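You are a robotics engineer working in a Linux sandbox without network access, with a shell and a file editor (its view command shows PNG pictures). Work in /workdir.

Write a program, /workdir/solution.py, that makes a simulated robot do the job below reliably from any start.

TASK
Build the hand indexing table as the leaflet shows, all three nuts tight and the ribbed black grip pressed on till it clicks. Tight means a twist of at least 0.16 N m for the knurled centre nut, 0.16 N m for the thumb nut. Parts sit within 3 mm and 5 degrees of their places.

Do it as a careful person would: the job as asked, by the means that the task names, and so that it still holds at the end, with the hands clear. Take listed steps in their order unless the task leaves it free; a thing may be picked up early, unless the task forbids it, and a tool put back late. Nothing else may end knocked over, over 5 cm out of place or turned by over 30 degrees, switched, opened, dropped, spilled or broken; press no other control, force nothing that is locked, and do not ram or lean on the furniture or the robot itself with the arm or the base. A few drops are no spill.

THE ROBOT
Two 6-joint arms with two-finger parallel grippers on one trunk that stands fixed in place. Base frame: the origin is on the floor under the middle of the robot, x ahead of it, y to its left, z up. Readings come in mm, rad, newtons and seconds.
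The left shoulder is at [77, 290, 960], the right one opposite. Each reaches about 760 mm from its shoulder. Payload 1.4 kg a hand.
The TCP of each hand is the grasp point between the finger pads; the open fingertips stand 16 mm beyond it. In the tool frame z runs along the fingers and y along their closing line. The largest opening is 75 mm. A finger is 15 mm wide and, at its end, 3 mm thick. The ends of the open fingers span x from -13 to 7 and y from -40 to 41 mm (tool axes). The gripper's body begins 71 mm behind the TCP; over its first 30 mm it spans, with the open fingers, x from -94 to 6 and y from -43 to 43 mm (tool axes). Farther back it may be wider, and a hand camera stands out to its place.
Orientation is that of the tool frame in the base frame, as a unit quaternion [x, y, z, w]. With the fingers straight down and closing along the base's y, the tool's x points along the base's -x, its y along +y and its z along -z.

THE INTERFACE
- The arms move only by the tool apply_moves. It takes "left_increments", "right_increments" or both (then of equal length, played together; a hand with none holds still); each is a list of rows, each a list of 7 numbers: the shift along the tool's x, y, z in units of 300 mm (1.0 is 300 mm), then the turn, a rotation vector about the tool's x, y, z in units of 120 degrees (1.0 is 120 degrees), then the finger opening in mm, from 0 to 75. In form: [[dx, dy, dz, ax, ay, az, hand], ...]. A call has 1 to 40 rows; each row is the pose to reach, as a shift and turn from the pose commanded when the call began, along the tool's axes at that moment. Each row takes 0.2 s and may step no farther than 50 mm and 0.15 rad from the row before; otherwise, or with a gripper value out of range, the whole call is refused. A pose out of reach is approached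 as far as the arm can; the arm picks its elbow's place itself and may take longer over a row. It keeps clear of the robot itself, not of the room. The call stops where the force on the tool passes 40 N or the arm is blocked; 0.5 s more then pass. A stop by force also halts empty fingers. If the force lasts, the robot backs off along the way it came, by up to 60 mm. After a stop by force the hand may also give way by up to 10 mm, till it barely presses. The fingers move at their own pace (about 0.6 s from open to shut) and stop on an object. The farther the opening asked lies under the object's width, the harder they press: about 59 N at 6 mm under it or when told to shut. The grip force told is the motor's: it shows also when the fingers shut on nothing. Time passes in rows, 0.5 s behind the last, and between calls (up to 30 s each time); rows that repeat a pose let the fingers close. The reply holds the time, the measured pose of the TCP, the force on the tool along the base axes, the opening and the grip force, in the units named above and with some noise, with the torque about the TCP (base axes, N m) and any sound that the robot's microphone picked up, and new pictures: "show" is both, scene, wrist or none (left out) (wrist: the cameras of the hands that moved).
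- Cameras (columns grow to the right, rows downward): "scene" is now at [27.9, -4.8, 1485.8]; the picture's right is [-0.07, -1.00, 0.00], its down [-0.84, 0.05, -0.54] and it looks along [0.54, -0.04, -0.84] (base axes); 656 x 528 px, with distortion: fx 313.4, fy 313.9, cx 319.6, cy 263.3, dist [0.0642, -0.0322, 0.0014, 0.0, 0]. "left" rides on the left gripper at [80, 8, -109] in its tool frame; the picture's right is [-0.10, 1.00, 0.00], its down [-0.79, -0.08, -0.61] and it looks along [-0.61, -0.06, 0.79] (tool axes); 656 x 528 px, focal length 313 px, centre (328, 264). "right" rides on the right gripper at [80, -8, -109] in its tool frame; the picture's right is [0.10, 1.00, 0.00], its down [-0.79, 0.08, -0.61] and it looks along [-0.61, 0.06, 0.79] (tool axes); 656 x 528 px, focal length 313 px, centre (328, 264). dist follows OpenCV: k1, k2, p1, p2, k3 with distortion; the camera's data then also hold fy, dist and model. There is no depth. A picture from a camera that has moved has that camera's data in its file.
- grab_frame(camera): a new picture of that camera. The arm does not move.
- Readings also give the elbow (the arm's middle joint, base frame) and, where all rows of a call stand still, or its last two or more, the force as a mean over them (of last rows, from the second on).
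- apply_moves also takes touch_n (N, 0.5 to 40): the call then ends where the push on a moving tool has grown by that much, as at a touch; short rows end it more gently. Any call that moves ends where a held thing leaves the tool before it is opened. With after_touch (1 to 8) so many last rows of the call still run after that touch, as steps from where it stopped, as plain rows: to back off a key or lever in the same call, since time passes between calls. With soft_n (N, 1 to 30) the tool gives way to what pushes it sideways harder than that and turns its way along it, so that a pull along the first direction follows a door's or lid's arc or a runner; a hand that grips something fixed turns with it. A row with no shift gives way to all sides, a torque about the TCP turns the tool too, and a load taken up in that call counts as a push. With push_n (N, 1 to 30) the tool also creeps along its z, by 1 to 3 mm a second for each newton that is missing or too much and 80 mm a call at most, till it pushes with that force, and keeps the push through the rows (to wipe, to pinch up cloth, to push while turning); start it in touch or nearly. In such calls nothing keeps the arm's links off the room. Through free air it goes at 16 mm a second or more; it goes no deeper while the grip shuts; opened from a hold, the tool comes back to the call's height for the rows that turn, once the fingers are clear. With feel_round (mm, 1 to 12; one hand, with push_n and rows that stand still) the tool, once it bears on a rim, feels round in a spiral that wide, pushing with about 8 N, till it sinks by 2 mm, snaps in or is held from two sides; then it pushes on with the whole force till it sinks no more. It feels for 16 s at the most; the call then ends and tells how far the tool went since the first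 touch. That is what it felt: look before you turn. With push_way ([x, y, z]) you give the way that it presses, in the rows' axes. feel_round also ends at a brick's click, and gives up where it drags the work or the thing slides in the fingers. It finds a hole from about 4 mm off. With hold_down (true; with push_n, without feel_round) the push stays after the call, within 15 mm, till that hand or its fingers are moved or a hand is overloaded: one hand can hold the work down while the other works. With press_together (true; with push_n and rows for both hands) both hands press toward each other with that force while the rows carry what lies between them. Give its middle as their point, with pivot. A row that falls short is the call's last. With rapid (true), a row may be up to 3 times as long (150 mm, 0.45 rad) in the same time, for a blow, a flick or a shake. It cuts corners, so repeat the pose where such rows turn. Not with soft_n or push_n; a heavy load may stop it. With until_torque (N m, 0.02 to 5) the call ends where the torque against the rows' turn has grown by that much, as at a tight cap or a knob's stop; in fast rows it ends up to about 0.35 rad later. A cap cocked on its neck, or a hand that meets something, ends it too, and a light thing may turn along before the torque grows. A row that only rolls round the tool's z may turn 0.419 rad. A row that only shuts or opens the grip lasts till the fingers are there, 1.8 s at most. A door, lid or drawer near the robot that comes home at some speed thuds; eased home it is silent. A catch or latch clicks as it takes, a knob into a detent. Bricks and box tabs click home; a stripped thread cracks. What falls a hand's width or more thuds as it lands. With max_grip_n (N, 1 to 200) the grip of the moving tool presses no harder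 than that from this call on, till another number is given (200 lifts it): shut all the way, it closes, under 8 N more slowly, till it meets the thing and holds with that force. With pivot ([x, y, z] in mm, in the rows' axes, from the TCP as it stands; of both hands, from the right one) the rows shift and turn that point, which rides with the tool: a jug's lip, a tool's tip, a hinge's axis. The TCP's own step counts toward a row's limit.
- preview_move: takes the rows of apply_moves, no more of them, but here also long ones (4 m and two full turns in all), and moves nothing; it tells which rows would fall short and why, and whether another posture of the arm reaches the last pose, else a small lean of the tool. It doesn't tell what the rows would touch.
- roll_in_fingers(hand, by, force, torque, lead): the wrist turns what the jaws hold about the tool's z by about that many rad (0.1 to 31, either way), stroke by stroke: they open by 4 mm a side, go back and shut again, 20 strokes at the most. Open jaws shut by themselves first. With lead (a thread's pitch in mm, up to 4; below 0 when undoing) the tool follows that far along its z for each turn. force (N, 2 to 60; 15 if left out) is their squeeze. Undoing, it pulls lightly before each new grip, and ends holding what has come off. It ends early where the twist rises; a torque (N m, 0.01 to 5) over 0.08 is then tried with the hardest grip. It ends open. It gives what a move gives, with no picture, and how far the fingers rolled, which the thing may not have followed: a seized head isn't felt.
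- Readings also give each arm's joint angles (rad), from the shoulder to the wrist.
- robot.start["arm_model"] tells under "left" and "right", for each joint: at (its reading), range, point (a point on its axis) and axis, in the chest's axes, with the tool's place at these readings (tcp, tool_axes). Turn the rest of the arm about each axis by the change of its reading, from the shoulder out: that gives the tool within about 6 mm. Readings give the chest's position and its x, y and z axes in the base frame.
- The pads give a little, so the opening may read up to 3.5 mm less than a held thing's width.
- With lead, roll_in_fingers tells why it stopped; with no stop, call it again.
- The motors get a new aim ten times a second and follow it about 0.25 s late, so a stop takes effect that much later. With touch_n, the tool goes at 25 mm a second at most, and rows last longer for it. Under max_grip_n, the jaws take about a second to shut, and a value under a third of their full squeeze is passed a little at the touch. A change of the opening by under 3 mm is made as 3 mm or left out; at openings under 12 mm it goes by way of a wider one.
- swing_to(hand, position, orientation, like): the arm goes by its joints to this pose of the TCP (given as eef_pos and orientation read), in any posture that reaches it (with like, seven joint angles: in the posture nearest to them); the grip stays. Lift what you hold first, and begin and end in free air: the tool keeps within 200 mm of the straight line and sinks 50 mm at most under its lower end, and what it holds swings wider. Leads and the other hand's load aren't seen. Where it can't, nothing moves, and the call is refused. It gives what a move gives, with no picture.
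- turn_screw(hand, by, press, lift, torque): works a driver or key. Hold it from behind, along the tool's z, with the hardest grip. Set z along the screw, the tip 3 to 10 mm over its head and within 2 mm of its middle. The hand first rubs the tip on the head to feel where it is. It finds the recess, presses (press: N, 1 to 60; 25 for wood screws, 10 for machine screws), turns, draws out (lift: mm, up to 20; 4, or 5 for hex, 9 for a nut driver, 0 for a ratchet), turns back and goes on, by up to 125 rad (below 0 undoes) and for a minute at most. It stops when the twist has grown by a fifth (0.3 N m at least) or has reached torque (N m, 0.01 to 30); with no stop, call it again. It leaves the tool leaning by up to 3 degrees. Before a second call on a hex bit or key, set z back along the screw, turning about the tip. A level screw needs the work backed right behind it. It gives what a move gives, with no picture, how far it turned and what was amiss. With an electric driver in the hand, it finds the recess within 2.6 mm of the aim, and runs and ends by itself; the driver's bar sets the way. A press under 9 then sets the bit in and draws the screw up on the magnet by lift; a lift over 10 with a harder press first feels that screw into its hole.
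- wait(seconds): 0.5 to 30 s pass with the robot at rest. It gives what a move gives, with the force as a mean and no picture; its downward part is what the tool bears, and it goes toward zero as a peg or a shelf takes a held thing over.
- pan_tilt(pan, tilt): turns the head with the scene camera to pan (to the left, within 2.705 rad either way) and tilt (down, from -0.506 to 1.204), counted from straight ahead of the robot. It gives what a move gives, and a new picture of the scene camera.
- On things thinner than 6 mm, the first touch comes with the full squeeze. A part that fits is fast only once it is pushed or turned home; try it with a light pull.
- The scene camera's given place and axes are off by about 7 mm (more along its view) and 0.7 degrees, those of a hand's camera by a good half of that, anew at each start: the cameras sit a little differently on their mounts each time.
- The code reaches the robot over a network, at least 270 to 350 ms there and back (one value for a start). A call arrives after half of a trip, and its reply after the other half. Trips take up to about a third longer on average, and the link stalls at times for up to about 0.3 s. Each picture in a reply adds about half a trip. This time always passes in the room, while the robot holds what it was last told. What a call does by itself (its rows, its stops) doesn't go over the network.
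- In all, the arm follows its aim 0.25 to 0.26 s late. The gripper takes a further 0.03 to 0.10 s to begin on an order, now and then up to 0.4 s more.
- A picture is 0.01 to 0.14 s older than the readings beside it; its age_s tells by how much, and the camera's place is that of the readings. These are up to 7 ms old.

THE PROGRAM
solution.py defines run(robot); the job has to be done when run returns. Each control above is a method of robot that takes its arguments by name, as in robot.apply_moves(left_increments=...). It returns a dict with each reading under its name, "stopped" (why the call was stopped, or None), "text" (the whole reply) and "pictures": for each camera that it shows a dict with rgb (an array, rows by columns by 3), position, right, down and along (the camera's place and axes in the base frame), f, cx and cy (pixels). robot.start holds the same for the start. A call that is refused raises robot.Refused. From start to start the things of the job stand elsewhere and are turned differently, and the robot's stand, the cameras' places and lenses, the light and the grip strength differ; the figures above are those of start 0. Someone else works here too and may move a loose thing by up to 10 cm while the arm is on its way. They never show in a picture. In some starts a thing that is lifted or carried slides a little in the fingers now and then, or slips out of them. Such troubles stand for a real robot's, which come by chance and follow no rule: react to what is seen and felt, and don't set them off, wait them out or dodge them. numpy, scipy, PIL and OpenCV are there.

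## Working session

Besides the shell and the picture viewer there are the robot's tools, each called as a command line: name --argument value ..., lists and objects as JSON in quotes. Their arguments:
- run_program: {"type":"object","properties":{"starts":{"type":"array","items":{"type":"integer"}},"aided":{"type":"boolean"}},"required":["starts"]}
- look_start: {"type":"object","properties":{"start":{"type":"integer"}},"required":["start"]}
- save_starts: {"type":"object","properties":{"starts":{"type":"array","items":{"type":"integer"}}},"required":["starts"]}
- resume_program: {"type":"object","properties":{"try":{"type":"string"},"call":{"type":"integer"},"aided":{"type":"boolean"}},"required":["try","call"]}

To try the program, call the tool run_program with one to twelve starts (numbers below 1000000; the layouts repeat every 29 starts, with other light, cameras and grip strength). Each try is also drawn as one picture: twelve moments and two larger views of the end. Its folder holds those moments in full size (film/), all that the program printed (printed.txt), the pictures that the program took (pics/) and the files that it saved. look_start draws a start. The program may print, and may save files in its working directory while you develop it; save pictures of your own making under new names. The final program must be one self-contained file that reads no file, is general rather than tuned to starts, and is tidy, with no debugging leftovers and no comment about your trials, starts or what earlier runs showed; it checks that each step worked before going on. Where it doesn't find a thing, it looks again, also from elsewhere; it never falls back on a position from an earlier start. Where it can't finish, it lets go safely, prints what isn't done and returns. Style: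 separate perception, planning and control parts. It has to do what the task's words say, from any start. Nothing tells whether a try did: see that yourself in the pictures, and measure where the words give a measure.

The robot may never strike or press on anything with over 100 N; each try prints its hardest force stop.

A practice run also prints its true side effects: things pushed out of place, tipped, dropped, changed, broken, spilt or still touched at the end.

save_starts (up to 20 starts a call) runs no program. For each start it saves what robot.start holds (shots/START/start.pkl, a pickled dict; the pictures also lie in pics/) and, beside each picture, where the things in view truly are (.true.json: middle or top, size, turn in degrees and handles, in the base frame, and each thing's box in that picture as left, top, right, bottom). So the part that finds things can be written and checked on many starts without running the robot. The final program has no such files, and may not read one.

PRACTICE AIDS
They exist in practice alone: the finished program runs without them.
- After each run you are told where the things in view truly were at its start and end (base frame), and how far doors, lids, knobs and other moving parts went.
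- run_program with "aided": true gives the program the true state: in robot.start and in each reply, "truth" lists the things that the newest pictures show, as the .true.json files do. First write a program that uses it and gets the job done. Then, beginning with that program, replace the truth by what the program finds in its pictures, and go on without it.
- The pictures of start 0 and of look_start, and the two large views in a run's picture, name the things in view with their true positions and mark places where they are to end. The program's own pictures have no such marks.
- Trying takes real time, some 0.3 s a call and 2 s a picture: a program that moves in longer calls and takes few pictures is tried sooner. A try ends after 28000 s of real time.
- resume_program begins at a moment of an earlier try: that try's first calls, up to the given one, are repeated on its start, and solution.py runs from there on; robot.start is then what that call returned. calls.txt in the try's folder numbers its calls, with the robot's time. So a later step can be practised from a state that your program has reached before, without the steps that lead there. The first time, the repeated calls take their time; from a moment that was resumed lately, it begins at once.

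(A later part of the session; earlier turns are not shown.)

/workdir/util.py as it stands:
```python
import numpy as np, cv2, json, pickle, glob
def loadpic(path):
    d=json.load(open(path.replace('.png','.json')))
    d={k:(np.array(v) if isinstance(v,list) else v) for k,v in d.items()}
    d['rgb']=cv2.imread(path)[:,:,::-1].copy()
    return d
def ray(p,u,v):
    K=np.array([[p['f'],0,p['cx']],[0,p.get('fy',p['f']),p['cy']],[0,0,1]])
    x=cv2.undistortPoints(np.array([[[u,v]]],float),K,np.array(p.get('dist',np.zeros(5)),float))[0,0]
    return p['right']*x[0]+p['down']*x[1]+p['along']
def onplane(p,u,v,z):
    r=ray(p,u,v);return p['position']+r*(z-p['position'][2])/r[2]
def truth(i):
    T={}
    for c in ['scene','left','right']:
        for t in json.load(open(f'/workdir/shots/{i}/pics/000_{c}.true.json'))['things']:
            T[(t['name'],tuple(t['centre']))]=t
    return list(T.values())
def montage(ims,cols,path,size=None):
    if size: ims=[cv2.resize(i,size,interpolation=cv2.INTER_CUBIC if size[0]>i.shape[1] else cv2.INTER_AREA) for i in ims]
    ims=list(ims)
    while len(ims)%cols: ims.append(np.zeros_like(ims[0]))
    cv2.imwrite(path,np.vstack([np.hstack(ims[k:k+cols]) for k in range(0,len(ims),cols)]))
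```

View /workdir/m2.png

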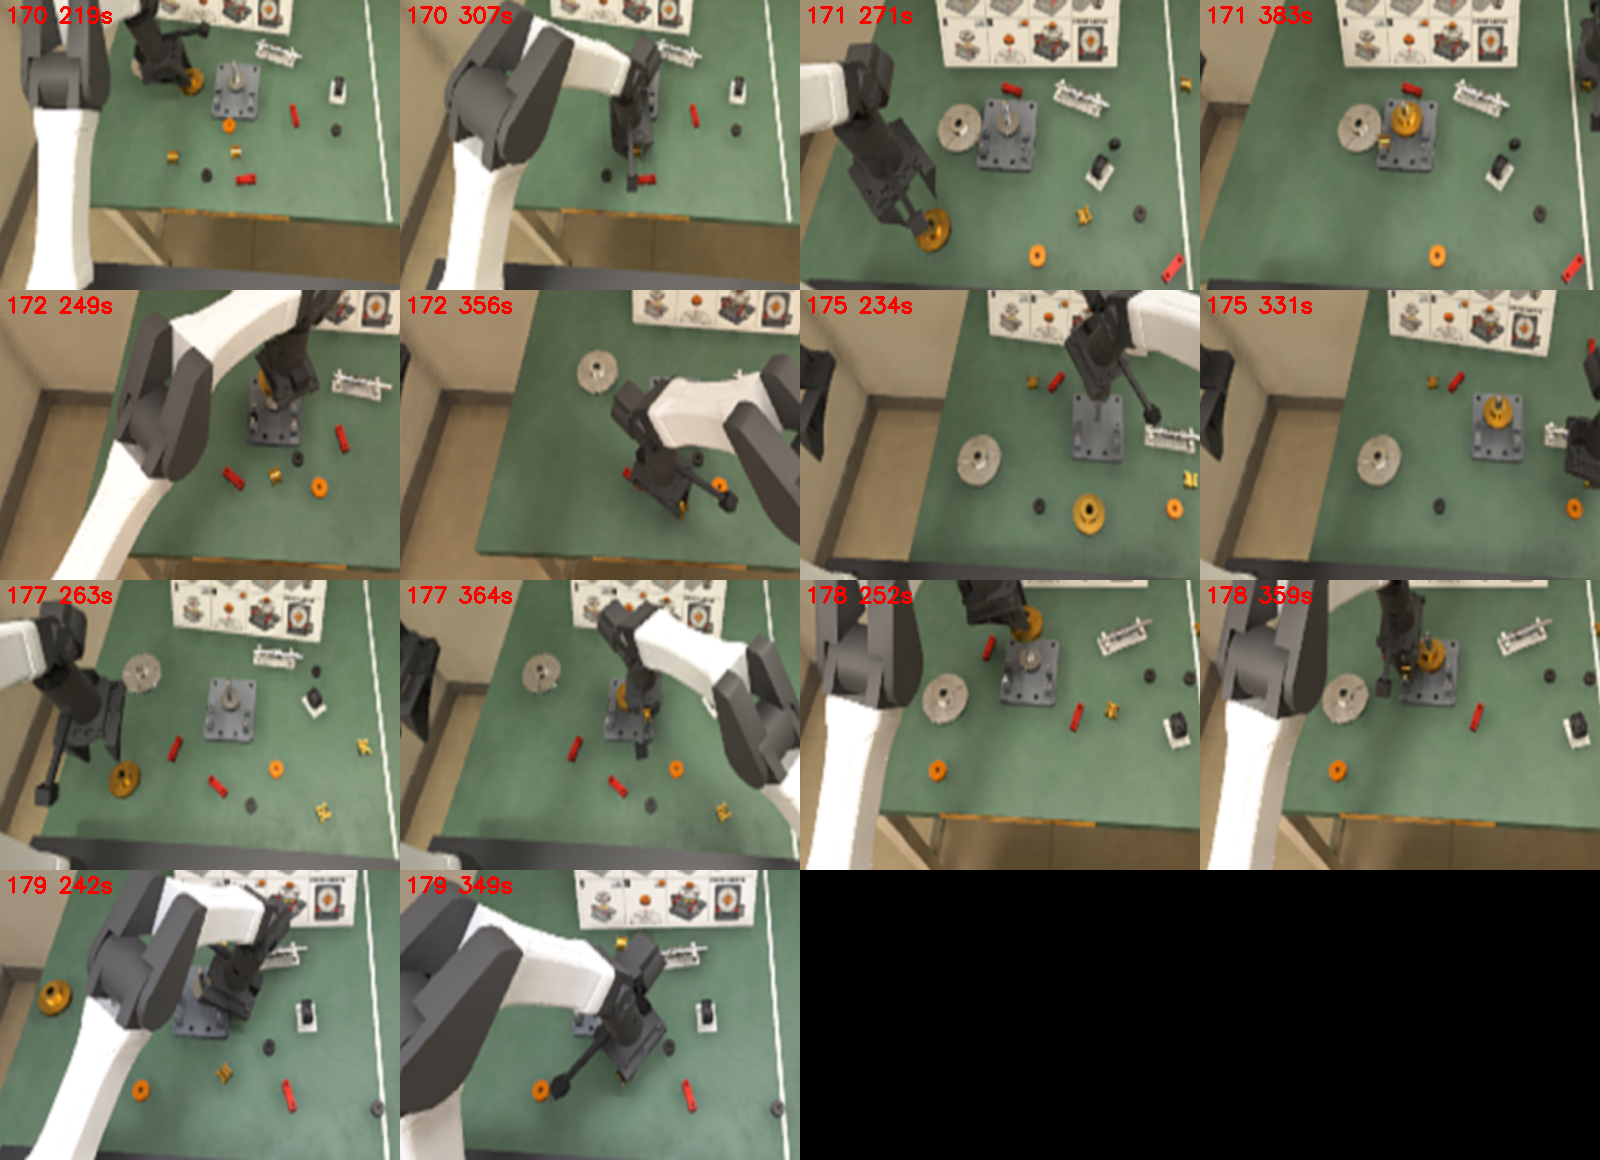

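```bash
cd /workdir && python3 - <<'E'
import cv2,glob,sys
sys.path.insert(0,'.')
from util import montage
def files(s): return sorted(glob.glob(f'runs/049_start{s}/pics/*_left.png')+glob.glob(f'runs/049_start{s}/pics/*_right.png'),key=lambda f:int(f.split('/')[-1].split('_')[0]))
ims=[]
f=files(171);k=[i for i,x in enumerate(f) if x.endswith('063_right.png')][0]
g=files(179)
for s,x in [(171,x) for x in f[k-1:k+5]]+[(179,x) for x in g[30:60:3]]:
    im=cv2.imread(x)[::-1,::-1].copy();cv2.putText(im,f'{s} '+x.split('/')[-1][:-4],(5,30),0,1,(0,0,255),2);ims.append(im)
montage(ims,4,'m.png',(400,322))
E
```

```text
(no output)
```

View /workdir/m.png

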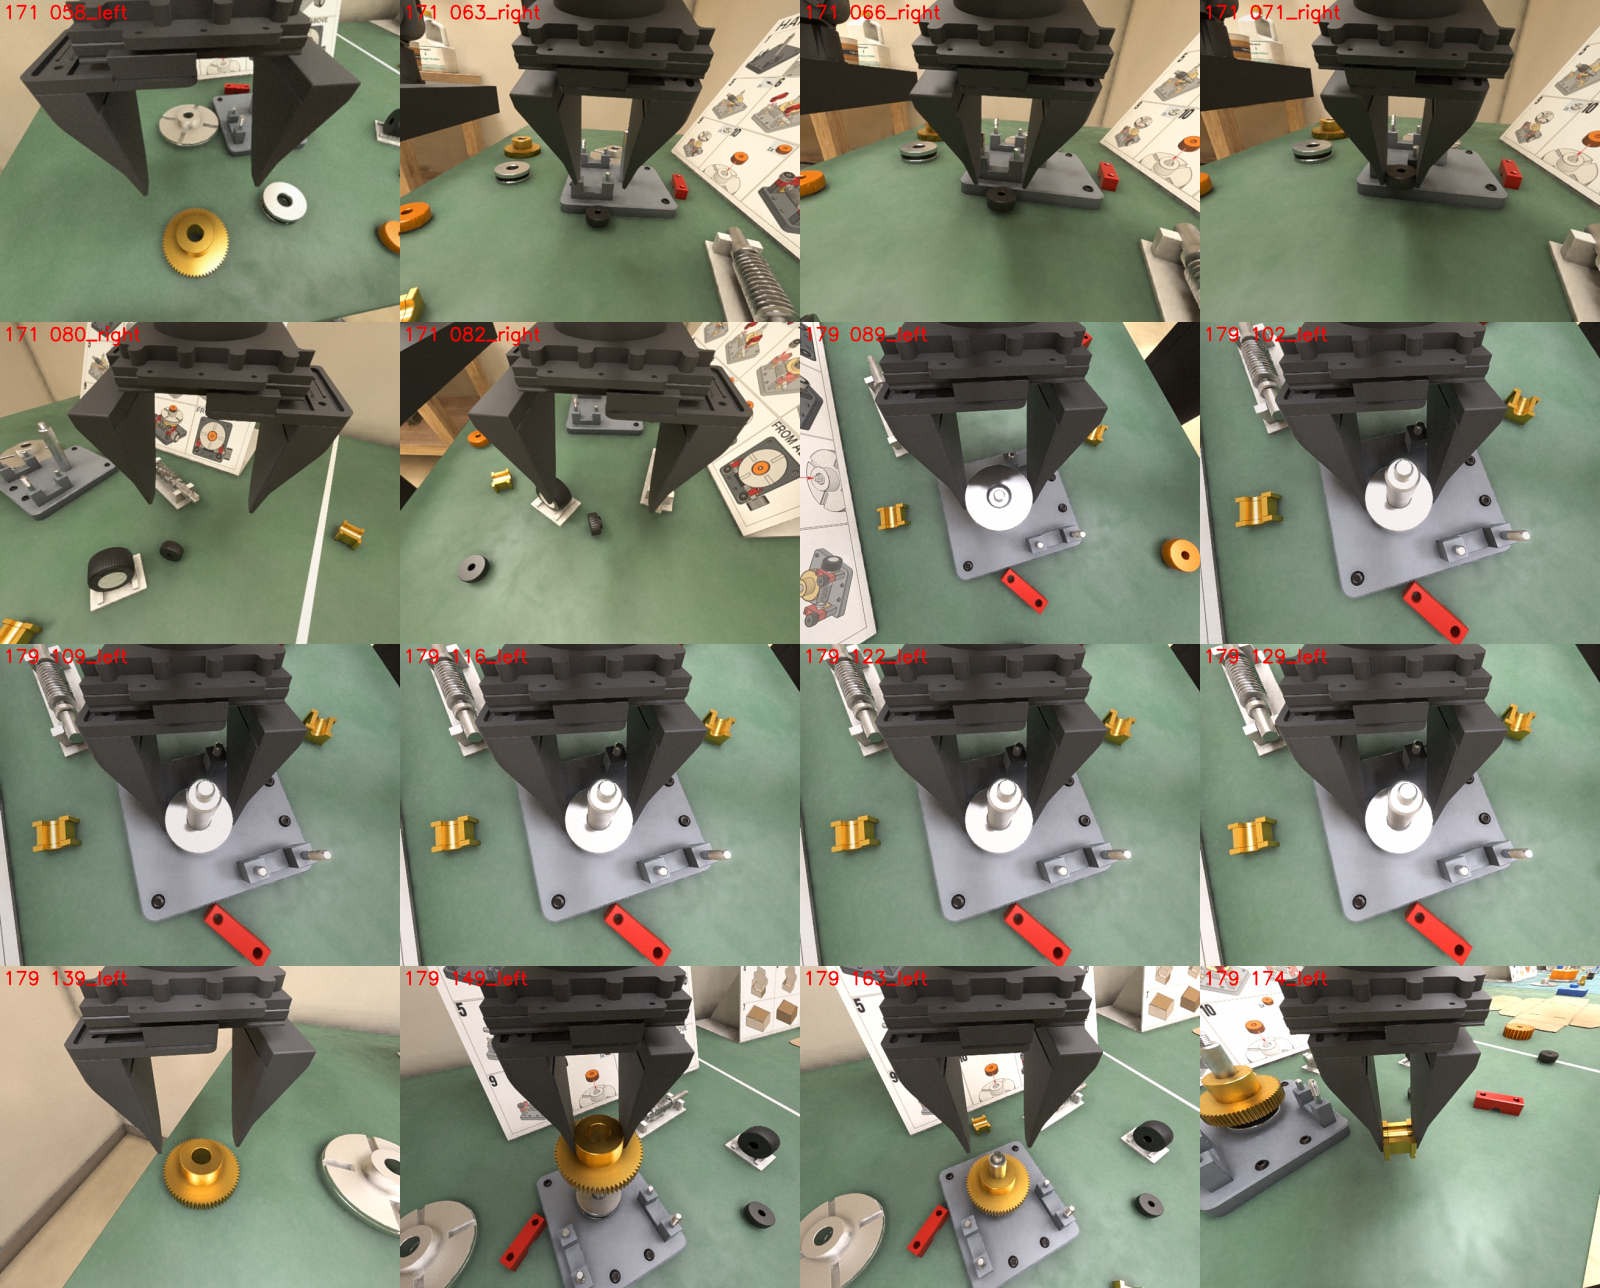

